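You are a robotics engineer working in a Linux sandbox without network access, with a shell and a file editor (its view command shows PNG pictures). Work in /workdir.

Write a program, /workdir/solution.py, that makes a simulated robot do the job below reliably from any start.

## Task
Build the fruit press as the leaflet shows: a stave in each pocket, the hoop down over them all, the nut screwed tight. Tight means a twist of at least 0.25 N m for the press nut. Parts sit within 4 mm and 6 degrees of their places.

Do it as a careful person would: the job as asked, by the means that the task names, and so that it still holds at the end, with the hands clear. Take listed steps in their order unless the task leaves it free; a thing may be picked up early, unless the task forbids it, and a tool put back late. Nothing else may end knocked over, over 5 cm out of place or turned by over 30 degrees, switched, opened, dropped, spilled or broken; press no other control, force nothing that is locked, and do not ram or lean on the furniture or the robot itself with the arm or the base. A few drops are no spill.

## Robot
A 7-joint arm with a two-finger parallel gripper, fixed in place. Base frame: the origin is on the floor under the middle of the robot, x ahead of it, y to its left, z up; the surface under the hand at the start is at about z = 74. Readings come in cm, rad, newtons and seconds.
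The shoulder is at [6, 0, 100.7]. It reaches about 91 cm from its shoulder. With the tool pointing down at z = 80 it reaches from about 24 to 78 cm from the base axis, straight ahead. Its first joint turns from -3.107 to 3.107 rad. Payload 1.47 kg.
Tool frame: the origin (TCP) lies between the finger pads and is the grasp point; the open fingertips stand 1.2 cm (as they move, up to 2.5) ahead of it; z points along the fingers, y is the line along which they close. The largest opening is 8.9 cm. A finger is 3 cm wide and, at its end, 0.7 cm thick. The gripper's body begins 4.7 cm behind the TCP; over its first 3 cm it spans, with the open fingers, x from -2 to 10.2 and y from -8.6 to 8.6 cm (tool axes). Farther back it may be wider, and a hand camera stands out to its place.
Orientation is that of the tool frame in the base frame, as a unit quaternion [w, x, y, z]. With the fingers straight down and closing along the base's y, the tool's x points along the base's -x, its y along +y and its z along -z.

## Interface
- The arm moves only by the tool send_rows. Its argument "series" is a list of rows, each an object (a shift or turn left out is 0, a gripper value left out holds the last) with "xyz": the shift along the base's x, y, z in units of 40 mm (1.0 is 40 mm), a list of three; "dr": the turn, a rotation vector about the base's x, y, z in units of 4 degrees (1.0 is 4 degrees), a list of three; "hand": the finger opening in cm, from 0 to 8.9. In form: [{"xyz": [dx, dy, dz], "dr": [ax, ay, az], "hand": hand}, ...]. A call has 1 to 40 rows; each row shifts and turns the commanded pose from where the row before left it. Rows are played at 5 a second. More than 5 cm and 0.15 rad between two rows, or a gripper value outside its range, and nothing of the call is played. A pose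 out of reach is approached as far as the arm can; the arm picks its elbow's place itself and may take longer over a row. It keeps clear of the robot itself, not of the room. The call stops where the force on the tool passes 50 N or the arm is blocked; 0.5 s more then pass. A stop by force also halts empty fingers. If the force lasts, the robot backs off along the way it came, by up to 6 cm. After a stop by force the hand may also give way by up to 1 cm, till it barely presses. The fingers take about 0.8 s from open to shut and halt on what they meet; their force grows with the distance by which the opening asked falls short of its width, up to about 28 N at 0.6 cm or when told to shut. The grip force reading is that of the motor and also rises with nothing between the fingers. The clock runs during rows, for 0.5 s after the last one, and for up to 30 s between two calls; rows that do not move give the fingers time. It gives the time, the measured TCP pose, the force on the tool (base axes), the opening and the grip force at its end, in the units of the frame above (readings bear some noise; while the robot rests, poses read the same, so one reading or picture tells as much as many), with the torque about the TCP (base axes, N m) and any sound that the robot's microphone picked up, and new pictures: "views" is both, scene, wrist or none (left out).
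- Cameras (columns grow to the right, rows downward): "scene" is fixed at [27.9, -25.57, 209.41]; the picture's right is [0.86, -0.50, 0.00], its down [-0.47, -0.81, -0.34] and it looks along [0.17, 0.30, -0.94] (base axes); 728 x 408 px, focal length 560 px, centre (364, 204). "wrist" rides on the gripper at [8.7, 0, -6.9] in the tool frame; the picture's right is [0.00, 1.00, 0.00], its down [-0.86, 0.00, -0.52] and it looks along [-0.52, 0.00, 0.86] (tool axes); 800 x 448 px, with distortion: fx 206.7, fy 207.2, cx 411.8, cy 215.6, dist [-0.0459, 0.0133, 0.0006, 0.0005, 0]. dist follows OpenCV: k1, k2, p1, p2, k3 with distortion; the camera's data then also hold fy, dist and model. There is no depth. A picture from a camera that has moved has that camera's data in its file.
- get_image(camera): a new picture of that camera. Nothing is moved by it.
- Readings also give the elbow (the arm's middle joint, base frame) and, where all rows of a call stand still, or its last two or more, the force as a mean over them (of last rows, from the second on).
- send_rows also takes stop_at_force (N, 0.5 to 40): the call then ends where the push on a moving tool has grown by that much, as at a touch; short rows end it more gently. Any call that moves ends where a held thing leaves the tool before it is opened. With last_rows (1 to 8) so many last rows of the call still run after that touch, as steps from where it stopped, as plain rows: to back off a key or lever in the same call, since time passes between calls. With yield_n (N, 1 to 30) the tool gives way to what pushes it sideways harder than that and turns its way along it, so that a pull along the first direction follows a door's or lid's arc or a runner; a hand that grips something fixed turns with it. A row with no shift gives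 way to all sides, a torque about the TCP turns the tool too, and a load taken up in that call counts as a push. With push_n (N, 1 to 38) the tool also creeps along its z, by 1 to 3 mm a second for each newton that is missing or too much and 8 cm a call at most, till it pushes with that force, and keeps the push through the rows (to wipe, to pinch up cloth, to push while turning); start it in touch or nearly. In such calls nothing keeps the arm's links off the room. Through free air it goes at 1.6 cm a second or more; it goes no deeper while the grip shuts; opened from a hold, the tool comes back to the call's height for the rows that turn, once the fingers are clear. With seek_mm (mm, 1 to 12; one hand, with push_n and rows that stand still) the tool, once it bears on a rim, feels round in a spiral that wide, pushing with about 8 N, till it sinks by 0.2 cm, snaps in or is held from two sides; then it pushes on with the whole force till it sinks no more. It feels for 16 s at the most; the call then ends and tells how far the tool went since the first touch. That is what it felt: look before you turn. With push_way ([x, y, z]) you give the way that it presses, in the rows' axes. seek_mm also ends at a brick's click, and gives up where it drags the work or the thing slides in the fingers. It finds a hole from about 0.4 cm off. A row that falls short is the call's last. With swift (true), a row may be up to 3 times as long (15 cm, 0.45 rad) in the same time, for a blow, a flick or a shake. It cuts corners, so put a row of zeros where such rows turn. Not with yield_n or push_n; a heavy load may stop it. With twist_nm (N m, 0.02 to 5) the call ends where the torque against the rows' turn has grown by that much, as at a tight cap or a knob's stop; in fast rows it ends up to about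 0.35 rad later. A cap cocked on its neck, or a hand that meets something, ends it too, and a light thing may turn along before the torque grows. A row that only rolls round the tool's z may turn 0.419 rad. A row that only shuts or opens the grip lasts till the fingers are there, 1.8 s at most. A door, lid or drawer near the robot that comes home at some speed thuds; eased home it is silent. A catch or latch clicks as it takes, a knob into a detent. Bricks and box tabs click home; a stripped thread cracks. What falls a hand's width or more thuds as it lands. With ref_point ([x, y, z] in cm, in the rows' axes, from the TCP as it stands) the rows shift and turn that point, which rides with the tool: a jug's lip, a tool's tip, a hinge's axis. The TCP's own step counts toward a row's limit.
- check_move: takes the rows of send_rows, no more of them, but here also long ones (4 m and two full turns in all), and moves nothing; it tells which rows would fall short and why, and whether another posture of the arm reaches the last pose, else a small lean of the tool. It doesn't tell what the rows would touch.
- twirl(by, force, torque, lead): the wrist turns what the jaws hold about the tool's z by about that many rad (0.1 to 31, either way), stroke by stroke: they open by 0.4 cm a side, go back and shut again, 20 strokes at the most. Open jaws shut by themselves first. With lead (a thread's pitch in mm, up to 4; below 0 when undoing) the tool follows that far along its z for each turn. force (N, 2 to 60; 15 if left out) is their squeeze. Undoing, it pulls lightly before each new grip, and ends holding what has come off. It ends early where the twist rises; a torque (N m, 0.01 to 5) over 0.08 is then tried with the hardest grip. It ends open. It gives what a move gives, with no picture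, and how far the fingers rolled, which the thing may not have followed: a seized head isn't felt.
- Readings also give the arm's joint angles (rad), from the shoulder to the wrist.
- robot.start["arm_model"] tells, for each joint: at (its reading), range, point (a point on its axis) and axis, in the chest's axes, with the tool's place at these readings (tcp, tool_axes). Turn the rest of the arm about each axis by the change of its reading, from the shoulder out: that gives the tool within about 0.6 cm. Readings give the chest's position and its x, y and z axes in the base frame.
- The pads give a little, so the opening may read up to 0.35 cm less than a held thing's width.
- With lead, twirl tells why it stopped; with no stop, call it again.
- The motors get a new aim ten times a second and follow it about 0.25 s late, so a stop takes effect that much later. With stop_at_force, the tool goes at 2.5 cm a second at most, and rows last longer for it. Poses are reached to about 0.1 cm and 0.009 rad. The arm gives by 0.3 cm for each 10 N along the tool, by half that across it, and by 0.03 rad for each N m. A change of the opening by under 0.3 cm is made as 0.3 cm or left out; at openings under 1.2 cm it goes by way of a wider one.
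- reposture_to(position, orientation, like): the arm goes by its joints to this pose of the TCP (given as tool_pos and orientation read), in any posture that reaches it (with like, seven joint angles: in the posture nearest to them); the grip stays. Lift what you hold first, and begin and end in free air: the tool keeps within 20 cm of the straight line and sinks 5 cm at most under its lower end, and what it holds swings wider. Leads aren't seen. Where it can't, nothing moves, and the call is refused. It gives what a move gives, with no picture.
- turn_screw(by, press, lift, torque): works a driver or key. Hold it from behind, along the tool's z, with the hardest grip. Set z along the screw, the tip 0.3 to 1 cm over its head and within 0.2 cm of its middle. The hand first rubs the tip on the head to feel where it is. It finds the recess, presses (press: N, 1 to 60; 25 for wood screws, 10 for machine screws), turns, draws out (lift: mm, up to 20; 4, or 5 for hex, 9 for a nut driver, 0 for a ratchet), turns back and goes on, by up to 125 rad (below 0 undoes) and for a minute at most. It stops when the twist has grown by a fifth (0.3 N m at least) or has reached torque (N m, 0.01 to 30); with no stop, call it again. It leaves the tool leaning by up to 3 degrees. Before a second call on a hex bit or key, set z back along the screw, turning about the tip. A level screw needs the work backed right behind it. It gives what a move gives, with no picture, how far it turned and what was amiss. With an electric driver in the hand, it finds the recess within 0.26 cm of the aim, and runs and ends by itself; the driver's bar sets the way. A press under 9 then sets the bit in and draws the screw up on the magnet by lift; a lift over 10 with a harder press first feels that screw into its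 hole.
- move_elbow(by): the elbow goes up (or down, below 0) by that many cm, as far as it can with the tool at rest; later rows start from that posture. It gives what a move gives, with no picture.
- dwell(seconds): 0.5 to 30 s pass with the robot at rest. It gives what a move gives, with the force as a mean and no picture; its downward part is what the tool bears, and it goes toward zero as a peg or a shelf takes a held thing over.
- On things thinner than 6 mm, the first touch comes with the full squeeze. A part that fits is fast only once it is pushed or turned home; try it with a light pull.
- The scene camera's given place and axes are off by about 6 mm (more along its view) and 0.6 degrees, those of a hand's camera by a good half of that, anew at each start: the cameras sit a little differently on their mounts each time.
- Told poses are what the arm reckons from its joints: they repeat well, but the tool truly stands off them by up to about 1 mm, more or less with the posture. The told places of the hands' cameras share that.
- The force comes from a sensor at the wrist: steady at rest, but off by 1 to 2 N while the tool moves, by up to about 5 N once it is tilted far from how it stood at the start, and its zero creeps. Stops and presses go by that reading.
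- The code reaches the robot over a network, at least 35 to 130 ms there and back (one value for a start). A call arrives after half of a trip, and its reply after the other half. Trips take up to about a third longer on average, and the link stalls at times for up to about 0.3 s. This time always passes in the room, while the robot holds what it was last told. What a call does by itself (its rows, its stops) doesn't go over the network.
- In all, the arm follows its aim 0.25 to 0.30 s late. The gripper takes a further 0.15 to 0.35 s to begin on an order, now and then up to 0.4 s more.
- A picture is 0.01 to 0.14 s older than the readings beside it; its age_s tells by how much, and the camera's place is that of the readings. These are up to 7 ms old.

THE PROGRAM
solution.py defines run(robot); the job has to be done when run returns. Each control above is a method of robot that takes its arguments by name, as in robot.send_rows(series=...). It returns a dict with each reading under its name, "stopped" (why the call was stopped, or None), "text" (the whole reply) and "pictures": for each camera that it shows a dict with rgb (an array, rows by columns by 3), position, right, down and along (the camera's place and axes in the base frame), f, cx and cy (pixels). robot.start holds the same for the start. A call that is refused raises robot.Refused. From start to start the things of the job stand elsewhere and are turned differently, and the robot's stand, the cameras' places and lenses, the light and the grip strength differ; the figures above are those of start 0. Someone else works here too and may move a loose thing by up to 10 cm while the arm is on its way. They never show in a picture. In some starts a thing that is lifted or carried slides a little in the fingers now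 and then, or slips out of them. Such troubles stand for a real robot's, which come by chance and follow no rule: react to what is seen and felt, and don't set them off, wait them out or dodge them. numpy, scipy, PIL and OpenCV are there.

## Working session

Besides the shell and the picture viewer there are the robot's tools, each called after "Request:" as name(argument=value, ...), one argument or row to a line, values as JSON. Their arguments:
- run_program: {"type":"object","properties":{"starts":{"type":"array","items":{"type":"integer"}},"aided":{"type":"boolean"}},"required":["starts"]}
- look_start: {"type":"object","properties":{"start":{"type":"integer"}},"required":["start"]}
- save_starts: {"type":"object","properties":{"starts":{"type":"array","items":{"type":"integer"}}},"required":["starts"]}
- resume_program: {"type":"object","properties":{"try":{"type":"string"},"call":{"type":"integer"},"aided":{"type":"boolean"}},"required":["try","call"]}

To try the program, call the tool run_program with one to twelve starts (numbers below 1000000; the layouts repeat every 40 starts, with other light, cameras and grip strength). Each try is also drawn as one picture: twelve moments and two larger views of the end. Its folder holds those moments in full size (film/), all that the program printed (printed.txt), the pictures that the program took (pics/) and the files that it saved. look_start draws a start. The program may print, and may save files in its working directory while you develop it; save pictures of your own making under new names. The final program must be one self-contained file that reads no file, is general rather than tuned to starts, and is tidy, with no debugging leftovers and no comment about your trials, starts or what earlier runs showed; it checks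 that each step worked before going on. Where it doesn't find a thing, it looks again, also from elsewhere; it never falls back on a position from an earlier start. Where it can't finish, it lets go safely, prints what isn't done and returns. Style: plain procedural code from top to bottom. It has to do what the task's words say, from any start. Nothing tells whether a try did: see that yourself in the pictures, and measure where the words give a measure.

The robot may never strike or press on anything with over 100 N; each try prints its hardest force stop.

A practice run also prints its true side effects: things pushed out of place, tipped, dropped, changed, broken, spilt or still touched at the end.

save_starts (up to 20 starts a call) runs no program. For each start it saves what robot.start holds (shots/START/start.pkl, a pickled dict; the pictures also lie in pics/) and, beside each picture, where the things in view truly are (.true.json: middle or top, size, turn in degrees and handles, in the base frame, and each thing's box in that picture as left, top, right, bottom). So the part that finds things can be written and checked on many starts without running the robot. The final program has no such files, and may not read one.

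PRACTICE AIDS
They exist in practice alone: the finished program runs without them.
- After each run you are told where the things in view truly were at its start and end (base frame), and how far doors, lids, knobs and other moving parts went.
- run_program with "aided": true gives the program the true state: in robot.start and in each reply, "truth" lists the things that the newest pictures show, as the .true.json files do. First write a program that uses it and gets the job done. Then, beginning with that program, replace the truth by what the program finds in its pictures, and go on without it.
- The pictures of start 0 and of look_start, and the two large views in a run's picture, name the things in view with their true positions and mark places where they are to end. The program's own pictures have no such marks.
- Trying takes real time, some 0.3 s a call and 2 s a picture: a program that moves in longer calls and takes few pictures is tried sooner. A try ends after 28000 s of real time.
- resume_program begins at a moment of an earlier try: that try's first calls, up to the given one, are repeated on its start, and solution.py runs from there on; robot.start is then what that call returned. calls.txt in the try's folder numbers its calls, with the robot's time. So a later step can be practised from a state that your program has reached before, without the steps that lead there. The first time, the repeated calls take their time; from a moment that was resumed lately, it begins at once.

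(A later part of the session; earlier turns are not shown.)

```bash
cd /workdir; cat src/a_base.py src/d_arm.py
```

```text
"""Build the fruit press: strainer, plate, ten staves, hoop, spacer, washer, wing nut.

Lengths are in cm. A pose is a 4 x 4 matrix in the base frame. Every part is described
by a few rings and boxes, which serve to find its edges in the wrist camera's pictures
and to keep the hand clear of it.
"""
from contextlib import suppress
from functools import lru_cache
from itertools import combinations, islice, product
from types import SimpleNamespace as Bag

import cv2
import numpy as np
from numpy.linalg import inv as inverse
from scipy.optimize import least_squares
from scipy.spatial.transform import Rotation

TABLE = 74.0
BOARD = 75.0
SOCKET_TOP = 76.5
UP = np.array([0.0, 0.0, 1.0])

arm = Bag()        # the robot, its last reading, its commanded pose and what it holds
eye = Bag()        # the wrist camera's lens and its place on the hand
things = {}        # name -> Bag(kind, pose, fitted) of all that has been found and is not in the hand


class Trouble(Exception):
    """A step did not work."""


class Missing(Exception):
    """A thing was looked for everywhere and not found."""


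# ---------------------------------------------------------------- geometry

def rot(vector):
    return cv2.Rodrigues(np.array(vector, float))[0]


def turn_of(matrix):
    return Rotation.from_matrix(matrix[:3, :3]).as_rotvec()


def pose(place=(0, 0, 0), axes=np.eye(3)):
    result = np.eye(4)
    result[:3, :3], result[:3, 3] = axes, place
    return result


def spin(angle):
    return pose(axes=rot(UP * angle))


def apply(frame, points):
    return points @ frame[:3, :3].T + frame[:3, 3]


def shifted(frame, shift):
    return pose(frame[:3, 3] + shift, frame[:3, :3])


def heading(angle):
    return np.array([np.cos(angle), np.sin(angle), 0.0])


def azimuth(vector):
    return np.arctan2(vector[1], vector[0])


def wrap(angle):
    return (angle + np.pi) % (2 * np.pi) - np.pi


def apart(one, other):
    return np.linalg.norm(one[:3, 3] - other[:3, 3])


def tilt_of(frame):
    return np.arccos(np.clip(frame[2, 2], -1, 1))


def levelled(frame, height):
    """The pose stood upright at a height."""
    return pose((*frame[:2, 3], height), rot(UP * azimuth(frame[:3, 0])))


def cells(points):
    """Where points fall on a map of heights."""
    index = np.clip(points[..., :2] * 4 + 440, 0, 879).astype(int)
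    return index[..., 0], index[..., 1]


def ring(inner, outer, low, high):
    return Bag(round=True, inner=inner, outer=outer, low=low, high=high)


def box(x, y, z):
    return Bag(round=False, low=np.array([x[0], y[0], z[0]], float), high=np.array([x[1], y[1], z[1]], float))


def line(start, end, step=0.3):
    """Points along a straight edge, each followed by the edge's direction."""
    start, end = np.array(start, float), np.array(end, float)
    length = np.linalg.norm(end - start)
    count = max(5, round(length / step))
    share = (np.arange(count)[:, None] + 1) / (count + 1)
    return np.c_[start + share * (end - start), np.tile((end - start) / length, (count, 1))]


def circle(radius, z, step=0.3):
    angle = np.linspace(0, 2 * np.pi, max(12, round(2 * np.pi * radius / step)), endpoint=False)
    cos, sin, zero = np.cos(angle), np.sin(angle), 0 * angle
    return np.c_[radius * cos, radius * sin, zero + z, -sin, cos, zero]


def carried(frame, edges):
    return np.c_[apply(frame, edges[:, :3]), edges[:, 3:] @ frame[:3, :3].T]


def edges_of(solids):
    """Points along all the solids' edges, each with its direction."""
    edges = []
    for solid in solids:
        if solid.round:
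            edges += [circle(r, z) for r in (solid.inner, solid.outer) if r for z in (solid.low, solid.high)]
            continue
        for corner in np.ndindex(2, 2, 2):
            start = np.where(corner, solid.high, solid.low)
            edges += [line(start, np.where(np.arange(3) == axis, solid.high, start))
                      for axis in range(3) if not corner[axis]]
    return np.vstack(edges)


def skin_of(solids, step):
    """Points all over the solids' surfaces."""
    clouds = []
    for solid in solids:
        low, high = solid.low, solid.high
        if solid.round:
            low, high = (solid.inner, 0, low), (solid.outer, 2 * np.pi * solid.outer, high)
        scales = [np.linspace(a, b, int((b - a) / step) + 2) for a, b in zip(low, high)]
        grid = np.stack(np.meshgrid(*scales), -1).reshape(-1, 3)
        u, v, w = grid[((grid == low) | (grid == high)).any(1)].T
        if solid.round:
            u, v = u * np.cos(v / solid.outer), u * np.sin(v / solid.outer)
        clouds.append(np.c_[u, v, w])
    return np.vstack(clouds)


def blocked(solids, points, viewer):
    """Which of the points the solids hide from the viewer (all in the solids' frame)."""
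    way = viewer - points
    way[np.abs(way) < 1e-9] = 1e-9
    hit = np.zeros(len(points), bool)
    for solid in solids:
        axes = slice(2, 3) if solid.round else slice(0, 3)
        one = (solid.low + 0.02 - points[:, axes]) / way[:, axes]
        other = (solid.high - 0.02 - points[:, axes]) / way[:, axes]
        first = np.maximum(np.minimum(one, other).max(1), 0)
        last = np.minimum(np.maximum(one, other).min(1), 1)
        crosses = first < last
        if solid.round:
            flat, flat_way = points[:, :2], way[:, :2]
            nearest = np.clip(-(flat * flat_way).sum(1) / (flat_way ** 2).sum(1), first, last)
            radius = [np.hypot(*(flat + t[:, None] * flat_way).T) for t in (nearest, first, last)]
            crosses &= (radius[0] < solid.outer - 0.02) & (np.maximum(radius[1], radius[2]) > solid.inner + 0.02)
        hit |= crosses
    return hit


# ---------------------------------------------------------------- moving

def note(reply):
    """Keep the readings of a reply."""
    w, x, y, z = reply["orientation"]
    arm.tool = pose(reply["tool_pos"] - arm.height_error * UP, Rotation.from_quat([x, y, z, w]).as_matrix())
    arm.opening = reply["gripper_width"]
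    arm.force = np.array(reply["force"])
    arm.torque = np.array(reply["wrist_torque"])
    arm.joints = reply["joint angles"]
    arm.stopped = reply["stopped"]


def call(control, **arguments):
    try:
        note(getattr(arm.robot, control)(**arguments))
    except arm.robot.Refused as refusal:
        raise Trouble(str(refusal)) from None


def reach_of(point):
    return np.hypot(*(point - arm.shoulder)[:2])


def bearing(point):
    return azimuth(point - arm.shoulder)


def afield(reach, angle, height):
    """The place at a reach and a bearing from the shoulder."""
    return arm.shoulder * (1, 1, 0) + reach * heading(angle) + UP * height


def attitude(angle, pitch=0.0):
    """Fingers down with the camera's side toward the angle, then swung toward that side by the pitch."""
    side = heading(angle)
    return np.c_[side, np.cross(-UP, side), -UP] @ rot((0, pitch, 0))


def lean_and_roll(tool):
    """The turn that tips the tool out of the vertical, and the camera's side measured from the arm's bearing."""
    axis = np.cross(-UP, tool[:3, 2])
    sine = np.linalg.norm(axis) + 1e-9
    lean = axis / sine * np.arctan2(sine, -tool[2, 2])
    return lean, wrap(azimuth(rot(-lean) @ tool[:3, 0]) - bearing(tool[:3, 3]))


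def stretch_of(tools):
    """How far the wrist is from the shoulder at a tool pose, or at each of several."""
    fingers, out = tools[..., :3, 2], tools[..., :3, 3] - arm.shoulder
    along = (out * fingers).sum(-1)
    return np.hypot(np.sqrt(np.maximum((out ** 2).sum(-1) - along ** 2, 0)) - 7.6, along - 24.7)


def strain(tools):
    """How awkward each of these tool poses is for the arm; infinite where it cannot take it."""
    side, fingers, out = tools[:, :3, 0], tools[:, :3, 2], tools[:, :3, 3] - arm.shoulder
    stretch, lean = stretch_of(tools), np.arccos(np.clip(-fingers[:, 2], -1, 1))
    level_side = side + fingers * (side[:, 2] / (1.001 - fingers[:, 2]))[:, None]
    roll = abs(wrap(azimuth(level_side.T) - azimuth(out.T)))
    overhang = np.maximum(np.hypot(*(out - 24.7 * fingers).T[:2]) - np.maximum(np.hypot(*out.T[:2]), 48), 0)
    cost = (lean ** 2 + 0.1 * roll ** 2 + 0.12 * overhang + 2 * np.maximum(-side[:, 2], 0)
            + 0.3 * np.maximum(stretch - 61.5, 0))
    possible = (stretch > 21) & (stretch < 63.9) & (roll + 0.5 * lean < 2.6) & (lean < 1.25) & (overhang < 12)
    return np.where(possible, cost, np.inf)


def between(start, goal, step, arc=False):
    """Poses along the way to a goal, straight or in an arc round the robot; the wrist never rolls through its stop."""
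    (lean, roll), (last_lean, last_roll) = lean_and_roll(start), lean_and_roll(goal)
    first, last = start[:3, 3], goal[:3, 3]
    sweep = bearing(last) - bearing(first)
    swing = last_roll - roll + sweep
    length = np.linalg.norm(last - first) + arc * abs(sweep) * 0.45 * max(reach_of(first), reach_of(last))
    count = int(max(length / step, np.hypot(swing, np.linalg.norm(last_lean - lean)) / 0.1)) + 1
    poses = []
    for share in np.arange(1, count + 1) / count:
        place = first + share * (last - first)
        if arc:
            reach = reach_of(first) + share * (reach_of(last) - reach_of(first))
            place = afield(reach, bearing(first) + share * sweep, place[2])
        axes = rot(lean + share * (last_lean - lean)) @ attitude(bearing(first) + roll + share * swing)
        poses.append(pose(place, axes))
    return poses


def play(poses, hand=None, **options):
    """Send the tool through the poses. True where a stop that was asked for ended the move."""
    rows = [{"xyz": ((other[:3, 3] - one[:3, 3]) / 4).tolist(),
             "dr": (np.degrees(turn_of(other @ inverse(one))) / 4).tolist()}
            for one, other in zip([arm.aim] + poses, poses)]
    if hand is not None:
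        rows[0]["hand"] = float(hand)
    for first in range(0, len(rows), 40):
        call("send_rows", series=rows[first:first + 40], **options)
        last = poses[first:first + 40][-1]
        astray = apart(arm.tool, last) > 1.0
        if arm.stopped or astray:
            break
    if arm.stopped or "push_n" in options:
        arm.aim, arm.readings = arm.tool, 0
    elif np.linalg.norm(arm.force) < 6:
        # The commanded pose is not told, so it is estimated as a running mean of the readings.
        arm.readings = 1 if apart(arm.tool, last) > 0.4 else min(arm.readings + 1, 4)
        arm.aim = pose(last[:3, 3] + (arm.tool - last)[:3, 3] / arm.readings,
                       rot(turn_of(arm.tool @ inverse(last)) / arm.readings) @ last[:3, :3])
    else:
        arm.aim = last
    if arm.held and (arm.opening < arm.held.width - 0.6 or "left the tool" in (arm.stopped or "")):
        arm.held = None
        raise Trouble("it slipped out of the fingers")
    if not options and (arm.stopped or astray):
        raise Trouble(arm.stopped or "the arm fell short")
    return bool(arm.stopped)


def go(*goals, step=2.5, hand=None):
    """Go straight from goal to goal."""
    poses = [arm.aim]
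    for goal in goals:
        poses += between(poses[-1], goal, step) + [goal]
    play(poses[1:] + poses[-1:], hand)


def feel(goal, force=5, step=0.25):
    """Go slowly toward a goal. True where something is touched on the way."""
    return play(between(arm.aim, goal, step) + [goal], stop_at_force=force)


def settle(goal, point=np.zeros(3), within=0.07):
    """Correct the pose until a point of the tool frame is where the goal wants it."""
    for _ in range(3):
        if np.linalg.norm(apply(arm.tool, point) - apply(goal, point)) < within:
            return
        go(goal)


def set_hand(opening):
    play([arm.aim], opening)


def terrain(margin=0.0, without=()):
    """A map of the heights of all known things, in quarter centimetres, widened by a margin."""
    heights = np.full((880, 880), TABLE, np.float32)
    for name, thing in things.items():
        if name not in without:
            points = apply(thing.pose, thing.kind.skin)
            np.maximum.at(heights, cells(points), points[:, 2].astype(np.float32))
    size = 2 * round(4 * margin) + 1
    return cv2.dilate(heights, cv2.getStructuringElement(cv2.MORPH_ELLIPSE, (size, size)))


def dip(heights, frame, points):
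    """How far the points of a frame dip below the heights."""
    points = apply(frame, points)
    return (heights[cells(points)] - points[:, 2]).max()


@lru_cache(maxsize=20)
def hand_skin(*openings):
    """Points all over the hand at these openings."""
    return np.vstack([skin_of(hand_solids(opening), 0.5) for opening in openings] + [skin_of(BODY, 1.0)])


def laden_skin(*openings):
    """Points all over the hand and over what it holds."""
    return np.vstack([hand_skin(*openings)] + ([apply(arm.held.pose, arm.held.kind.skin[::3])] if arm.held else []))


def tool_at(joints):
    """The tool's pose at these joint angles."""
    model, frame = arm.model, arm.chest
    for angle, at, point, axis in zip(joints, model["at"], model["point"], model["axis"]):
        frame = frame @ pose(point, rot(np.multiply(axis, angle - at))) @ pose(np.negative(point))
    return frame @ pose(model["tcp"], np.transpose(model["tool_axes"]))


def plain_posture(tool):
    """The joint angles for a pose with the elbow up and the arm as nearly in one plane as it can be."""
    def error(joints):
        there = tool_at(joints)
        return np.r_[(there - tool)[:3, 3] / 30, turn_of(there @ inverse(tool)), 0.03 * joints[2], 0.01 * joints[4]]

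    guess, limits = [bearing(tool[:3, 3]), 0, 0, 2, 0, 1.2, -lean_and_roll(tool)[1]], np.transpose(arm.model["range"])
    return least_squares(error, np.clip(guess, *limits), bounds=limits).x


def reposture(tool):
    """Go by the joints to a pose, in the plain posture."""
    x, y, z, w = Rotation.from_matrix(tool[:3, :3]).as_quat().tolist()
    call("reposture_to", position=tool[:3, 3].tolist(), orientation=[w, x, y, z], like=plain_posture(tool).tolist())
    arm.aim, arm.readings = arm.tool, 1


def untwist():
    """Take out the twist that the arm gathers on its way, before a joint runs into its stop.

    For a change of posture the hand rises clear of things, and until the elbow is no longer tightly folded.
    """
    if abs(arm.joints[2]) > 0.5:
        call("move_elbow", by=10)
        arm.aim, arm.readings = arm.tool, 1
    if abs(arm.joints[2]) > (1.2 if arm.held else 0.7) or (abs(arm.joints[4]) > 2 and not arm.held):
        roomy = shifted(arm.aim, UP * max(0, dip(terrain(5), arm.aim, laden_skin(arm.opening)) + 5.5))
        while stretch_of(roomy) < 28:
            roomy = shifted(roomy, UP)
        feel(roomy, 10, 0.5)
        reposture(arm.aim)


def travel(*goals, hand=None):
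    """Go by way of the goals, rising over what is known to be in the way. A part is carried low."""
    with suppress(Trouble):
        untwist()
    poses = [arm.aim]
    for goal in goals:
        wide = abs(bearing(goal[:3, 3]) - bearing(poses[-1][:3, 3])) > (1.6 if arm.held else 0.8)
        poses += between(poses[-1], goal, 2.0 if arm.held else 3.0, arc=wide)
    points = laden_skin(arm.opening, hand or arm.opening)
    heights = terrain(1.5)
    heights = heights + 0.9 if arm.held else np.maximum(heights + 2.5, TABLE + 9)
    given = np.array([each[2, 3] for each in poses])
    levels = given + [dip(heights, each, points) for each in poses]
    levels = np.maximum(levels, np.maximum(np.r_[levels[1:], 0], np.r_[0, levels[:-1]]))
    kept = [0, -1] if arm.held else slice(None)
    levels[kept] = np.maximum(levels, given)[kept]
    index = np.arange(len(poses))
    levels = (levels - 2.5 * abs(index[:, None] - index)).max(1)
    raised = [shifted(each, UP * lift) for each, lift in zip(poses, levels - given)]
    rise = between(arm.aim, raised[0], 2.0) + raised[:1]
    if hand is not None:
        play(rise)
        rise = raised[:1]
    play(rise + raised + between(raised[-1], poses[-1], 2.0) + poses[-1:] * 2, hand)


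def snap():
    view = make_view(arm.robot.get_image(camera="wrist")["pictures"]["wrist"]["rgb"], arm.tool, arm.opening)
    view.held = arm.held
    return view


def viewpoint(target, distance, turn, pitch):
    """The tool's pose for a picture of a place.

    The camera's side is turned from the arm's bearing; the tool leans as far as it must.
    """
    outward, heights, points = heading(bearing(target)), terrain(1.5), laden_skin(8.9)
    for lean in sorted(np.arange(-0.9, 1.2, 0.06), key=abs):
        axes = rot(np.cross(outward, UP) * lean) @ attitude(azimuth(outward) + turn, pitch)
        tool = pose(target - axes @ apply(eye.mount, UP * distance), axes)
        tool = shifted(tool, UP * max(0, dip(heights, tool, points) + 2.5))
        if strain(tool[None])[0] < np.inf:
            return tool
    raise Trouble("a place is out of sight")


def look(target, distance, turn=0.0, pitch=0.0):
    """Move the wrist camera to face a place and take a picture."""
    travel(viewpoint(target, distance, turn, pitch), hand=8.9 if arm.opening < 8 and not arm.held else None)
    return snap()
```

```bash
cd /workdir; cat src/e_find.py; ls runs | tail -30
```

```text
# ---------------------------------------------------------------- finding things

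LEVEL = (0.5, 0.5, 0.01, 0.001, 0.001, 0.1)      # doubt about a thing that stands flat
PROPPED = (0.5, 0.5, 0.01, 0.005, 0.005, 0.1)    # doubt about a thing that leans at a known height
LOOSE = (0.5, 0.5, 0.5, 0.3, 0.3, 0.3)           # doubt about a thing that may lie any way


def middle_of(kind, frame):
    return apply(frame, kind.middle)


def around(frame, without=None):
    """The known things that might hide something at this pose."""
    return [thing for name, thing in things.items()
            if name != without and thing.kind not in (TRAY, RACK, CLUTTER) and apart(thing.pose, frame) < 18]


def resting(kind, axes, level):
    """A part's pose in a given attitude with its middle over the origin, lying on a level."""
    points = apply(axes, kind.skin)
    return shifted(axes, -middle_of(kind, axes) * (1, 1, 0) + UP * (level + 0.05 - points[:, 2].min()))


def squared(frame):
    """The nearest attitude that has one of its axes upright."""
    axis = frame[:3, abs(frame[2, :3]).argmax()]
    turn = np.cross(axis * np.sign(axis[2]), UP)
    return pose(axes=rot(turn / np.sinc(np.arccos(min(abs(axis[2]), 1)) / np.pi)) @ frame[:3, :3])


def angle_between(one, other):
    return np.linalg.norm(turn_of(one @ inverse(other)))


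def refine(name, kind, guess, views, ground):
    """Fit a pose to pictures and judge it. A part cannot sink into the ground, and most likely lies flat on it."""
    others = around(guess, name)
    if kind in (PAN, TRAY, RACK):
        frame, mark = fit(kind, guess, views, LEVEL, others)
        return frame, mark * (1 if kind is PAN else woodenness(kind, frame, views, others))
    free, mark = fit(kind, guess, views, LOOSE, others, reaches=(7, 4, 3, 2, 1.5, 1.5))
    if mark < 0.45 * kind.clear:
        return free, 0
    frame, middle, sunk = free, middle_of(kind, free), dip(ground, free, kind.skin)
    if sunk > 0:
        frame, mark = fit(kind, shifted(free, UP * sunk), views, PROPPED, others, reaches=(3, 2, 1.5, 1.5))
    for level in (TABLE, BOARD):
        flat = shifted(resting(kind, squared(free), level), middle * (1, 1, 0))
        if angle_between(flat, free) < 0.5 and abs(middle_of(kind, flat)[2] - middle[2]) < 0.8:
            flat, flat_mark = fit(kind, flat, views, LEVEL, others, reaches=(4, 3, 2, 1.5, 1.5))
            if flat_mark > 0.93 * mark and abs(dip(ground, flat, kind.skin)) < 0.3:
                frame, mark = flat, flat_mark
    return frame, mark * likeness(kind, frame, views, others)


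def inset(place):
    """How far a place lies inside the outline around both boards, where there is surely table."""
    boards = np.vstack([apply(things[board].pose, things[board].kind.edges[:, :3]) for board in ("rack", "tray")])
    return cv2.pointPolygonTest(cv2.convexHull(boards[:, :2].astype(np.float32)), place[:2].tolist(), True)


def plausible(name, kind, frame, heights):
    """About 1 where a thing at this pose would be on the table, neither inside other things nor in the air; else 0."""
    points, middle = apply(frame, kind.skin[::7]), middle_of(kind, frame)
    depths = heights[cells(points)] - points[:, 2]
    if kind in (PAN, TRAY, RACK):
        return kind is PAN or np.mean(depths > -0.3) < 0.1
    taken = any(np.linalg.norm(middle_of(kind, other.pose) - middle) < 0.9
                for other in around(frame, name) if other.kind is kind)
    sunk = np.mean(depths > 0.3)
    return (1 - 0.2 * sunk) * (not taken and inset(middle) > -8 and sunk < 0.75 and depths.max() > -0.9)


def sightings(name, kind, views, place, radius, hints=(), fallen=False):
    """Distinct poses near a place at which the pictures show a thing, the best first.

    Each comes with its mark as a share of a clear one. The hints are poses to try first.
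    With `fallen`, all attitudes are tried where the usual ones do not show it clearly.
    """
    heights = terrain(0.25, without=[name])
    ground = cv2.erode(np.minimum(terrain(without=set(things) - {"rack", "tray"}), BOARD), np.ones((3, 3)))
    fits = [(pose(place), 0)] + [refine(name, kind, hint, views, ground) for hint in hints]
    if kind in (PAN, TRAY, RACK):
        searches = [([shifted(rest, UP * TABLE) for rest in kind.rests], None, 12)]
    else:
        rests = [resting(kind, rest, level) for rest in kind.rests for level in (TABLE, BOARD, SOCKET_TOP)
                 if level < SOCKET_TOP or (kind is STAVE and tilt_of(rest) > 1)]
        searches = [(rests, None, 45 if fallen else 12)]
        if fallen:
            searches.append(([resting(kind, fall, BOARD) for fall in kind.falls], terrain(without=[name]), 240))
    for rests, support, most in searches:
        if max(mark for _, mark in fits) > kind.clear:
            break
        tried = []
        for guess in scan(kind, rests, views, place, radius, support):
            middle = middle_of(kind, guess)
            fresh = len(tried) < most and sum(np.linalg.norm(middle - other) < 2.5 for other in tried) < most / 3
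            if fresh and plausible(name, kind, guess, heights):
                tried.append(middle)
                frame, mark = refine(name, kind, guess, views, ground)
                fits.append((frame, mark * plausible(name, kind, frame, heights)))
    distinct = []
    for frame, mark in sorted(fits, key=lambda entry: -entry[1]):
        if all(np.linalg.norm(middle_of(kind, frame) - middle_of(kind, other)) > 3 for other, _ in distinct):
            distinct.append((frame, mark / kind.clear))
    return distinct


def locate(*arguments, **options):
    return sightings(*arguments, **options)[0]


def glance(place, distance):
    """Two pictures of a stretch of the table."""
    return [look(place - 12 * heading(bearing(place)), distance, pitch=0.55), look(place, distance, pitch=0.3)]


def close_looks(name, kind, frame):
    """Two pictures of a part from close by, from sides that lie well apart and where little is in the way."""
    middle, points = middle_of(kind, frame), apply(frame, kind.skin[::7])
    distance, pitch = 21 if kind is HOOP else 18, np.clip((reach_of(middle) - 55) / 45, 0.1, 0.65)
    choices = []
    for rank, side in enumerate([(-0.4, pitch + 0.5), (0, pitch), (0.3, 1.0), (1.5, 0.1), (-1.5, 0.1), (0, -0.2)]):
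        with suppress(Trouble):
            view = Bag(tool=viewpoint(middle, distance, *side), hand=[], held=None)
            merit = in_sight(kind, points, view, around(frame, name)).mean() - 0.15 * (rank > 1)
            choices.append(Bag(side=side, camera=view.tool @ eye.mount, merit=merit))
    pair = max(combinations(choices, 2), default=choices,
               key=lambda two: two[0].merit + two[1].merit + 0.08 * min(apart(two[0].camera, two[1].camera), 8))
    return [look(middle, distance, *choice.side) for choice in pair]


def face_lugs(frame, views, most):
    """The hoop's pose turned about its own axis, by at most this angle, until its lugs lie on those in the pictures."""
    others = around(frame, "hoop")
    turns = [frame @ spin(angle) for angle in np.arange(-most, most, 0.025)]
    return max(turns, key=lambda each: agreement(LUGS, each, views, others))


def inspect(name, kind, guess, least=0.7):
    """Look at a thing from close by and note its exact pose. False where it is not there."""
    things[name] = thing = Bag(kind=kind, pose=guess, fitted=False, views=[])
    middle = middle_of(kind, guess)
    if kind in (TRAY, RACK):
        thing.views = glance(middle, 31)
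        thing.pose, share = locate(name, kind, thing.views, guess[:3, 3], 9)
    else:
        thing.views = close_looks(name, kind, guess)
        thing.pose, share = locate(name, kind, thing.views, middle, 4, [guess], fallen=True)
    if share < least:
        del things[name]
    elif kind is HOOP:
        thing.pose = face_lugs(thing.pose, thing.views, QUARTER)
    return name in things


def find(name, kind, near, views=None, radius=14):
    """Look for a thing near a place, then all over the table; at first only a clear sight of it will do."""
    things.pop(name, None)
    near = np.array([*near[:2], BOARD])
    sweep = [afield(reach, angle, BOARD) for reach in (45, 70) for angle in np.arange(-1.5, 1.6, 0.5)]
    sweep = [place for place in sweep if kind in (TRAY, RACK) or inset(place) > -18]
    sweep.sort(key=lambda place: np.linalg.norm(place - near))
    for least in (0.85, 0.6):
        for place in [near] + sweep:
            fallen = least < 0.7 or np.linalg.norm(place - near) < 20
            views = views or glance(place, 27 if place is near else 42)
            found = sightings(name, kind, views, place, radius, fallen=fallen)
            for (guess, share), bar in zip(found, (0.55, 0.7, 0.8)):
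                if share > bar and inspect(name, kind, guess, least):
                    return
            views, radius = None, 20
    raise Missing(f"the {name} is nowhere to be seen")


def lies_on(board, place, margin=0.0):
    """Whether a place is over a board, or no farther from it than the margin."""
    slab, place = board.kind.solids[0], apply(inverse(board.pose), place)
    return ((slab.low - margin < place) & (place < slab.high + margin))[:2].all()


def follow_board(board, kind):
    """Note where a board is now. What stands on it has gone along."""
    before = board.pose
    views = glance(middle_of(kind, before), 31)
    turns = [pose(UP * TABLE, before[:3, :3]) @ spin(angle) for angle in np.arange(-0.6, 0.61, 0.05)]
    fits = [fit(kind, guess, views, LEVEL) for guess in [before] + scan(kind, turns, views, before[:3, 3], 12)[:8]]
    frame, mark = max(fits, key=lambda entry: entry[1])
    if mark > max(0.7 * kind.clear, agreement(kind, before, views) + 0.1):
        for name, thing in things.items():
            if name in [*STAVES, *PARTS] and not thing.fitted and lies_on(board, middle_of(thing.kind, thing.pose)):
                thing.pose = frame @ inverse(before) @ thing.pose
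        board.pose = frame


def face_spout(frame, views, turns):
    """The pan's pose after the turn that puts the spout, a narrow red streak outside the rim, at its -y."""
    spots = np.array([(x, y, 2.4) for x in (-0.3, 0, 0.3) for y in (-9.5, -9.8)])

    def redness(place):
        colours = [np.ones(3)]
        for view in views:
            camera = view.tool @ eye.mount
            seen = ~blocked([ring(0, 8.9, 2.8, 4.7)], spots, apply(inverse(place), camera[:3, 3]))
            colours.append(sample(view.image, project(camera, apply(place, spots))[None])[0][seen])
        colours = np.vstack(colours)
        return np.mean(colours[:, 0] / (colours.sum(1) + 10))

    return max((frame @ turn for turn in turns),
               key=lambda place: 3 * redness(place) - redness(place @ spin(0.12)) - redness(place @ spin(-0.12)))


def fit_mount(guess, views):
    """Fit the pan's pose and the camera's place on the hand together, from several places around the told one."""
    fits = []
    for x, y in np.ndindex(5, 5):
        eye.mount = shifted(eye.told_mount, (0.45 * (x - 2), 0.45 * (y - 2), 0))
        frame, _ = fit(PAN, guess, views[-1:], (1, 1, 0.3, 0.001, 0.001, 0.2), reaches=(10, 8, 6, 4, 3, 2))
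        frame, mark = fit(PAN, levelled(frame, TABLE), views, (1, 1, 0.02, 0.001, 0.001, 0.1),
                          reaches=(8, 6, 4, 3, 3, 2, 2, 2), mount_doubt=(0.4, 0.4, 0.4, 0.006, 0.006, 0.006))
        fits.append((mark, frame, eye.mount))
    _, frame, eye.mount = max(fits, key=lambda entry: entry[0])
    return fit(PAN, levelled(frame, TABLE), views, (1, 1, 0.02, 0.001, 0.001, 0.1), reaches=(3, 2, 2, 1.5, 1.5, 1.5),
               mount_doubt=(0.4, 0.4, 0.4, 0.006, 0.006, 0.006))[0]


def calibrate(guess):
    """Look at the pan from all sides to learn its pose and the camera's place. False where the pictures disagree."""
    things["pan"] = pan = Bag(kind=PAN, pose=guess, fitted=False)
    target = guess[:3, 3] + 4 * UP
    pan.views = [look(target, distance, turn, pitch) for distance, turn, pitch in
                 ((24, -2.2, 0), (24, -1.57, -0.4), (24, 0, 0.54), (24, 1.57, -0.4), (24, 2.0, 0), (30, 0, 0.54))]
    frame = levelled(fit_mount(guess, pan.views), TABLE)
    pan.pose = face_spout(frame, pan.views, spins(10))
    marks = [agreement(PAN, frame, [view]) for view in pan.views]
    return min(marks) > 0.8 * max(*marks, PAN.clear)


def find_pan():
    """Look over the table for the pan and calibrate on it. Returns the picture in which it was found."""
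    for angle in (0, 0.7, -0.7, 1.4, -1.4) * 2:
        place = afield(52, angle, TABLE)
        view = look(place, 42, pitch=0.75)
        guess, share = locate("pan", PAN, [view], place, 38)
        if share > 0.55 and calibrate(guess):
            return view
        eye.mount = eye.told_mount
    raise Missing("the pan is nowhere to be seen")


def survey():
    """Find the pan, the two boards and the parts on and beside them."""
    things.clear()
    views = [find_pan(), things["pan"].views[-1]]
    centre = things["pan"].pose[:3, 3]
    find("rack", RACK, centre, views, 45)
    rack = things["rack"]
    for name, (x, y) in zip(STAVES, SOCKETS):
        things[name] = Bag(kind=STAVE, pose=rack.pose @ pose((x, y, BOARD - TABLE)), fitted=False, views=rack.views)
    things["clutter"] = Bag(kind=CLUTTER, pose=rack.pose, fitted=False)
    find("tray", TRAY, centre, views, 45)
    tray = things["tray"]
    for name, kind in PARTS.items():
        guess, share = locate(name, kind, tray.views, tray.pose[:3, 3], 24)
        if share < 0.55:
            find(name, kind, tray.pose[:3, 3])
        else:
            things[name] = Bag(kind=kind, pose=guess, fitted=False, views=[])


def wake(robot):
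    """Take in the start's readings and bring the arm into a plain posture, high over the table."""
    start, camera = robot.start, robot.start["pictures"]["wrist"]
    arm.robot, arm.held, arm.readings, arm.failed_grips, arm.height_error = robot, None, 1, [], 0.0
    arm.model, arm.chest = start["arm_model"], pose(start["chest position"], np.transpose(start["chest axes"]))
    arm.shoulder = apply(arm.chest, np.array(arm.model["point"][0]))
    note(start)
    arm.aim = arm.tool
    eye.f, eye.fy, eye.cx, eye.cy = (float(camera[key]) for key in ("f", "fy", "cx", "cy"))
    eye.dist, eye.size = [float(value) for value in camera["dist"]], np.array(camera["rgb"].shape[1::-1])
    axes = Rotation.from_matrix(np.c_[camera["right"], camera["down"], camera["along"]]).as_matrix()
    eye.mount = eye.told_mount = inverse(arm.tool) @ pose(camera["position"], axes)
    play([shifted(arm.aim, UP * lift) for lift in np.linspace(0, max(0, TABLE + 36 - arm.tool[2, 3]), 6)])
    angle = float(np.clip(bearing(arm.tool[:3, 3]), -0.6, 0.6))
    reposture(pose(afield(38, angle, TABLE + 36), attitude(angle)))
033_start36
033_start46
033_start6
033_start86
033_start88
034_start104
034_start113
034_start114
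034_start116
034_start120
034_start123
034_start126
034_start128
034_start137
034_start147
034_start151
034_start159
035_start201
035_start245
035_start290
035_start335
035_start379
035_start422
035_start467
035_start509
035_start554
035_start598
035_start647
035_start691
036_start379
```

```bash
cd /workdir; ls runs/035_start379 runs/036_start379 | head -40; cat runs/035_start379/printed.txt; head -c 1500 runs/035_start379/calls.txt; echo; wc -l runs/035_start379/calls.txt; cat dev/build.sh; cat /tmp/lim.py; tail -40 solution.py; cat src/b_parts.py
```

```text
runs/035_start379:
calls.txt
film
film.png
pics
printed.txt
solution.py

runs/036_start379:
calls.txt
film
film.png
log.txt
pics
printed.txt
solution.py
v000.pkl
v001.pkl
v002.pkl
v003.pkl
v004.pkl
v005.pkl
v006.pkl
v007.pkl
v008.pkl
v009.pkl
v010.pkl
v011.pkl
v012.pkl
v013.pkl
v014.pkl
v015.pkl
v016.pkl
v017.pkl
v018.pkl
v019.pkl
v020.pkl
v021.pkl
v022.pkl
v023.pkl
stave 9: it stands proud
The press is built.
1 1.8 s send_rows
2 5.5 s reposture_to
3 9.4 s send_rows
4 9.5 s get_image
5 15.8 s send_rows
6 15.8 s get_image
7 19.3 s send_rows
8 19.3 s get_image
9 20.5 s move_elbow
10 25.9 s send_rows
11 25.9 s get_image
12 31.4 s send_rows
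13 31.5 s get_image
14 32.6 s move_elbow
15 35.6 s send_rows
16 35.7 s get_image
17 36.9 s move_elbow
18 42.9 s send_rows
19 43.0 s get_image
20 77.0 s send_rows
21 77.0 s get_image
22 80.1 s send_rows
23 80.2 s get_image
24 102.3 s send_rows
25 102.5 s get_image
26 105.6 s send_rows
27 105.6 s get_image
28 136.6 s send_rows
29 141.7 s send_rows
30 144.7 s send_rows
31 146.1 s send_rows
32 147.2 s send_rows
33 152.0 s send_rows
34 152.1 s get_image
35 153.3 s move_elbow
36 156.5 s send_rows
37 156.6 s get_image
38 157.8 s send_rows
39 159.8 s send_rows
40 160.0 s get_image
41 161.5 s send_rows
42 164.3 s send_rows
43 165.5 s send_rows
44 166.9 s send_rows
45 168.3 s send_rows
46 172.7 s send_rows
47 172.8 s get_image
48 174.5 s send_rows
49 177.9 s send_rows
50 178.0 s get_image
51 183.9 s send_rows
52 185.1 s send_rows
53 187.3 s send_rows
54 187.3 s get_image
55 189.2 s send_rows
56 194.8 s send_rows
57 194.9 s get_image
58 196.3 s move_elbow
59 199.6 s send_rows
60 199.6 s get_image
61 207.9 s move_elbow
62 209.1 s send_rows
63 211.9 s send_rows
64 211.9 s get_image
65 213.4 s send_rows
66 216.2 s send_rows
67 217.4 s send_rows
68 218.6 s send_rows
69 220.0 s send_rows
70 225.9 s send_rows
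71 225.9 s get_image
72 227.6 s send_rows
73 228.8 s send
626 runs/035_start379/calls.txt
#!/bin/bash
# build.sh [extra files...]: concatenates the sources, extras and the dev hook
cd /workdir; cat src/[a-z]_*.py "$@" dev/hook.py > solution.py; python3 -c "import ast;ast.parse(open('solution.py').read())"

_fill = fill_pocket
def fill_pocket(seat):
    if sum(n in press() for n in STAVES) >= 4: raise Trouble("enough")
    _fill(seat)
    return f, m
def _trace(n):
    f = globals()[n]
    def g(*a, **k):
        log("STEP", n, a[0] if a and isinstance(a[0], str) else ""); return f(*a, **k)
    globals()[n] = g
for _n in "install insert lower touch set_down put_aside fetch_pan refind_pan find inspect grasp hover let_go see_seated regrip see_nut found_on_press drag untwist".split():
    if _n != "untwist": _trace(_n)
_locate = sightings
def sightings(name, kind, views, place, radius, *a, **k):
    DEV.quiet = True; t = time.time()
    try: res = _locate(name, kind, views, place, radius, *a, **k); f, m = res[0]
    finally: DEV.quiet = False
    tr = ""
    if f is not None and DEV.truth:
        mid = middle_of(kind, f); key = name.split()[0]
        c = [t_ for t_ in DEV.truth if key in t_["name"] and "board" not in t_["name"]]
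        if c: b = min(c, key=lambda t_: np.linalg.norm(mid - t_["centre"])); tr = f"truth off {np.linalg.norm(mid - b['centre']):.2f} tilt {b['tilt']}"
    log("LOCATE", name, radius, f is not None and ypr(f), round(float(m), 2), f"{time.time() - t:.0f}s", tr, "next", [round(float(x[1]), 2) for x in res[1:3]]); return res
_plan = plan
def plan(name, seat):
    r = _plan(name, seat)
    if r: log("PLAN", name, ypr(r[0]), "w", r[1].width, "pitch", round(np.degrees(r[1].pitch)), "goal", ypr(r[2]), r[3])
    return r
_fm = fit_mount
def fit_mount(g, v):
    DEV.quiet = True; f = _fm(g, v); DEV.quiet = False
    log("    fit PAN 6", ypr(f), np.round([agreement(PAN, f, [x]) for x in v], 2)); return f
_run = run
def run(robot):
    try: _run(Spy(robot))
    except Exception:
        import traceback; print(traceback.format_exc()[-400:])
    builtins.print(DEV.last, "| prints", DEV.prints, "sim", DEV.sim, "calls", DEV.calls, "pics", DEV.n, "real", round(time.time() - DEV.t0))
_hang = hang
def hang(v):
    DEV.quiet = True
    try: p, s = _hang(v)
    finally: DEV.quiet = False
    log("    HANG", arm.held.name, ypr(v.tool @ arm.held.pose), "->", ypr(v.tool @ p), round(float(s), 2)); return p, s


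# ---------------------------------------------------------------- the parts and the hand
# A part's frame stands in the middle of its underside.

def shape(solids, edges=None, **more):
    """A kind of thing: its solids, points on its surface, its middle and the edges to look for."""
    skin = skin_of(solids, 0.2)
    middle = (skin.min(0) + skin.max(0)) / 2
    return Bag(solids=solids, skin=skin, middle=middle, edges=edges_of(solids) if edges is None else edges, **more)


def rectangle(x, y, z, step):
    corners = [(x[0], y[0], z), (x[1], y[0], z), (x[1], y[1], z), (x[0], y[1], z)]
    return np.vstack([line(corners[k - 1], corners[k], step) for k in range(4)])


def pan_edges():
    """The rim, the spindle's tip, and each pocket's outer wall and dividing wedges."""
    pocket = np.vstack([line((5.87, -1.3, 5.18), (5.87, 1.3, 5.18))]
                       + [line((4.8, side, 5.0), (5.7, side, 5.0))[::2] for side in (1.335, -1.335)])
    return np.vstack([circle(8.71, 4.56), circle(8.28, 4.62), circle(0.4, 14.58)]
                     + [carried(spin(k * np.pi / 5), pocket) for k in range(10)])


def fingertip(opening):
    """How far the fingertips stand ahead of the TCP."""
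    return np.sqrt(5.5 ** 2 - (opening / 2 - 0.894) ** 2) - 3.0


def hand_solids(opening):
    """Fingers, knuckles and palm in the tool frame."""
    tip, half = fingertip(opening), opening / 2
    solids = []
    for side in (1, -1):
        for inner, outer, back, front in ((0, 0.7, 1.7, 0), (0, 1.3, 4, 1.7), (0, 2.1, 6.5, 4), (-0.3, 4.2, 9, 5.8)):
            across = sorted((side * (half + inner), side * (half + outer)))
            solids.append(box((-1.5, 1.5), across, (tip - back, tip - front)))
    return solids + [box((-2, 2), (-5, 5), (-9, -4.7))]


def pinch(site, width, patch, depth, turns, seating=(), least=0.4, centring=0.4):
    """The ways to pinch a part at one site, each with the tool's pose in the part's frame.

    site: a point at the top of the gripped faces, which lie across the part's y; patch: their
    half width and height; depth: how far below the site the fingertips may go; turns: the turns
    of the part that bring like faces there. The tool may be pitched about the closing line;
    seating is the range of pitches, in degrees, with which the part can be put in its place;
    least is the shortest stretch of the faces that the pads must cover.
    """
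    spots = np.meshgrid(np.linspace(-patch[0], patch[0], 7), 0, np.linspace(0, patch[1], 25))
    spots = np.stack(spots, -1).reshape(-1, 3)
    brim = np.linspace((-4, 0, 0.1), (4, 0, 0.1), 81)
    tip, grips = fingertip(width), []
    for degrees in np.arange(-90, 91, 7.5):
        pitch = np.radians(degrees)
        for across in np.arange(-2, 2.1, 0.25):
            for spare in (0, 0.35) if seating else (0, 0.35, 0.7, 1.05):
                sunk = depth - spare - 1.5 * abs(np.sin(pitch))
                tool = pose((across, 0, sunk), rot((0, pitch, 0))) @ pose((0, 0, -tip))
                x, _, z = apply(inverse(tool), spots).T
                on_pad = (abs(x) < 1.35) & (z < tip - 0.08) & (z > tip - 2.8)
                contact = np.ptp(z[on_pad]) + (patch[0] == 0) * np.ptp(x[on_pad]) if on_pad.any() else 0
                if contact < least or z.min() < -3:
                    continue
                x, _, z = apply(inverse(tool), brim).T
                beside = brim[(abs(x) < 1.5) & (z < tip), 0]
                lopsided = abs(beside.mean()) if len(beside) and abs(degrees) < 65 else 0.5
                cost = 0.5 / contact + centring * lopsided + 0.4 * spare + pitch ** 2
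                seats = bool(seating) and seating[0] <= degrees <= seating[1]
                grips += [Bag(tool=turn @ pose(site, rot((0, np.pi, 0))) @ tool,
                              width=width, cost=cost, pitch=pitch, seats=seats) for turn in turns]
    return grips


def spins(count):
    return [spin(2 * np.pi * k / count) for k in range(count)]


def upside_down(height):
    return pose((0, 0, height), rot((np.pi, 0, 0)))


def tipped(degrees, directions):
    return [pose(axes=rot(heading(2 * np.pi * k / directions) * np.radians(degrees))) for k in range(directions)]


def tumbled(most, step, turns):
    """Attitudes tipped by up to `most` degrees, `step` degrees apart, each at several turns within a half turn."""
    return [spin(angle) @ pose(axes=rot((0, tip, 0))) @ turn
            for tip in np.radians(np.arange(0, most + 1, step))
            for angle in np.linspace(0, 2 * np.pi, max(1, round(360 * np.sin(tip) / step)), endpoint=False)
            for turn in spins(2 * turns)[:turns]]


SOCKETS = [(x, y) for y in (-6.4, 0, 6.4) for x in (-4.5, 0, 4.5)] + [(9, 0)]
SPINDLE_TOP, PAN_RADIUS, PAN_UNDERSIDE = 14.55, 9.0, 2.8
QUARTER = np.pi / 2
ON_SIDE = pose(axes=rot((QUARTER, 0, 0)))
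ON_FACE = pose(axes=rot((0, QUARTER, 0)))
BODY = [box((-2, 10.4), (-4.5, 4.5), (-12, -4.7)), box((-5.7, 4.5), (-5.7, 5.7), (-28, -7.4))]

# Colours: log(red / green), log(green / blue), and how far a pixel may be from these.
WOOD, GREY, RED, BRASS = (0.27, 0.34, 0.22), (0.01, 0.04, 0.2), (0.9, 0.2, 0.55), (0.2, 0.6, 0.5)

# rests: the attitudes in which a thing is first looked for; falls: those that it may have after a fall;
# clear: how well its edges usually show;
# alike: the turns that leave a part's seat the same; twins: further frames in which it may be gripped.
PAN = shape(
    [ring(0, 8.2, 2.8, 3.4), ring(8.2, 8.8, 2.8, 4.55), ring(4.35, 4.55, 4.4, 5.05), ring(5.95, 6.15, 4.4, 5.05),
     ring(0, 0.57, 3.4, 14.4), box((-0.55, 0.55), (-10.4, -8.2), (1.5, 2.9))],
    pan_edges(), rests=spins(40)[:4], clear=0.8, twins=[],
    grips=pinch((0, 0, 14.4), 1.1, (0, 4), 3.5, spins(24), least=1.0))
TRAY = shape(
    [box((-16.45, 16.45), (-11.93, 11.93), (0.9, 1))],
    rectangle((-16.45, 16.45), (-11.93, 11.93), 1, 1.0), rests=spins(120)[:60], clear=0.62)
RACK_RIM = rectangle((-7.4, 19.4), (-9.45, 9.45), 1, 1.0)
RACK = shape(
    [box((-7.4, 19.4), (-9.45, 9.45), (0.9, 1))]
    + [box((x - 1.05, x + 1.05), (y - 1.6, y + 1.6), (1, 2.5)) for x, y in SOCKETS],
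    np.vstack([RACK_RIM] + [line((x + side, y - 1.3, 8.53), (x + side, y + 1.3, 8.53))
                            for x, y in SOCKETS for side in (-0.45, 0.45)]),
    rests=spins(120), clear=0.7)
STRAINER = shape(
    [ring(0.6, 4.1, 0.05, 0.22), ring(0.6, 1.17, 0.22, 1.4)],
    rests=spins(1) + tipped(12, 6), falls=tumbled(72, 12, 1),
    clear=0.7, colour=GREY, alike=spins(24), twins=[],
    grips=pinch((0, 0, 1.4), 2.35, (0, 1.15), 1.0, spins(24), (-15, 60)))
PLATE = shape(
    [ring(0.6, 4.18, 0.1, 1.37), ring(0.6, 1.48, 1.37, 4.18)],
    rests=spins(1) + tipped(12, 6), falls=tumbled(108, 12, 1),
    clear=0.8, colour=WOOD, alike=spins(24), twins=[],
    grips=pinch((0, 0, 4.18), 3.0, (0, 2.8), 2.2, spins(24), (-15, 60)))
SPACER = shape(
    [ring(0.8, 2.09, 0.1, 3.1)],
    rests=spins(1) + tipped(25, 8) + tipped(90, 24)[:12], falls=tumbled(90, 15, 1),
    clear=0.8, colour=WOOD, alike=spins(24), twins=[upside_down(3.2)],
    grips=pinch((0, 0, 3.2), 4.2, (0, 3.2), 2.3, spins(24), (-23, 60)))
WASHER = shape(
    [ring(0.75, 1.69, 0.04, 0.78)],
    rests=spins(1) + tipped(20, 8) + tipped(38, 12), falls=tumbled(90, 15, 1),
    clear=0.8, colour=BRASS, alike=spins(24), twins=[upside_down(0.8)],
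    grips=pinch((0, 0, 0.8), 3.35, (0, 0.8), 0.68, spins(24), (-23, 60)))
NUT = shape(
    [ring(0.6, 1.48, 0.05, 2.36),
     box((1.4, 4.15), (-0.52, 0.52), (0.92, 2.3)), box((-4.15, -1.4), (-0.52, 0.52), (0.92, 2.3))],
    rests=[tip @ turn for tip in spins(1) + tipped(25, 6) for turn in spins(24)[:12]]
    + [turn @ pose(axes=rot((0, roll, 0))) @ ON_SIDE for roll in (-0.23, 0.23) for turn in spins(24)],
    falls=tumbled(180, 18, 10), clear=0.7, colour=RED, alike=spins(2), twins=[],
    grips=pinch((0, 0, 2.4), 3.0, (0, 2.4), 1.8, spins(2), (0, 0))
    + pinch((0, 0, 2.3), 8.3, (0.4, 1.4), 2.0, spins(4)[1::2], least=0.7)
    + pinch((0, 0, 2.3), 8.3, (1.2, 1.4), 2.3, [spin(a) for a in (1.35, 1.79, -1.35, -1.79)], least=2.2)
    + pinch((0, 0, 1.5), 2.4, (0.9, 2.4), 2.4,
            [turn @ pose((0, 0, 1.2)) @ ON_SIDE @ swap for turn in spins(2) for swap in spins(2)]))
HOOP = shape(
    [ring(6.13, 6.37, 0, 1.76), ring(4.75, 6.37, 1.6, 1.82),
     box((6.3, 8.4), (-1.1, 1.1), (0.4, 1.6)), box((-8.4, -6.3), (-1.1, 1.1), (0.4, 1.6))],
    rests=spins(24)[:12], falls=tumbled(60, 10, 6), clear=0.7, colour=GREY, alike=spins(2), twins=[],
    grips=pinch((0, 5.45, 1.8), 1.75, (0, 1.8), 1.4,
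                [spin(np.radians(a + b)) for a in (-54, -18, 18, 54) for b in (0, 180)], (-23, 60), centring=2.5))
STAVE = shape(
    [box((-0.45, 0.45), (-1.25, 1.25), (0.06, 7.54))],
    rests=spins(24)[:12] + [turn @ side for side in (ON_SIDE, ON_FACE) for turn in spins(36)[:18]],
    falls=tumbled(90, 11.25, 6), clear=0.65, colour=WOOD, alike=spins(2),
    twins=[spin(np.pi), upside_down(7.6), spin(np.pi) @ upside_down(7.6)],
    grips=pinch((0, 0, 7.6), 1.0, (1.3, 3), 1.9, [spin(-QUARTER)], (0, 0))
    + pinch((0, 0, 7.6), 2.6, (0.5, 3), 2.6, spins(1))
    + pinch((0, 0, 1.3), 7.6, (0.5, 2.6), 2.2, [pose((0, 0, 3.8)) @ ON_SIDE]))

# The rack as it looks whatever staves have left it, and the hoop's lugs alone, which tell its turn.
BARE_RACK = shape(
    RACK.solids,
    np.vstack([RACK_RIM] + [rectangle((x - 1.05, x + 1.05), (y - 1.6, y + 1.6), 2.5, 1.0) for x, y in SOCKETS]),
    clear=0.55)
LUGS = shape(HOOP.solids, edges_of(HOOP.solids[2:]))
# Other things stand on the table beyond the rack; the hand keeps above them.
CLUTTER = shape([box((-14, 26), (11, 45), (11.9, 12))])
# Of a stave in the hand, the camera sees only one narrow side, with rounded corners.
HELD_STAVE = shape(
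    STAVE.solids,
    np.vstack([line((-0.35, 1.3, z), (0.35, 1.3, z), 0.1) for z in (0.2, 7.6)]
              + [line((x, 1.3, 0.3), (x, 1.3, 5), 0.5) for x in (-0.465, 0.465)]),
    clear=0.7)
STAVES = [f"stave {number}" for number in range(10)]
PARTS = {"hoop": HOOP, "plate": PLATE, "strainer": STRAINER, "nut": NUT, "spacer": SPACER, "washer": WASHER}
```

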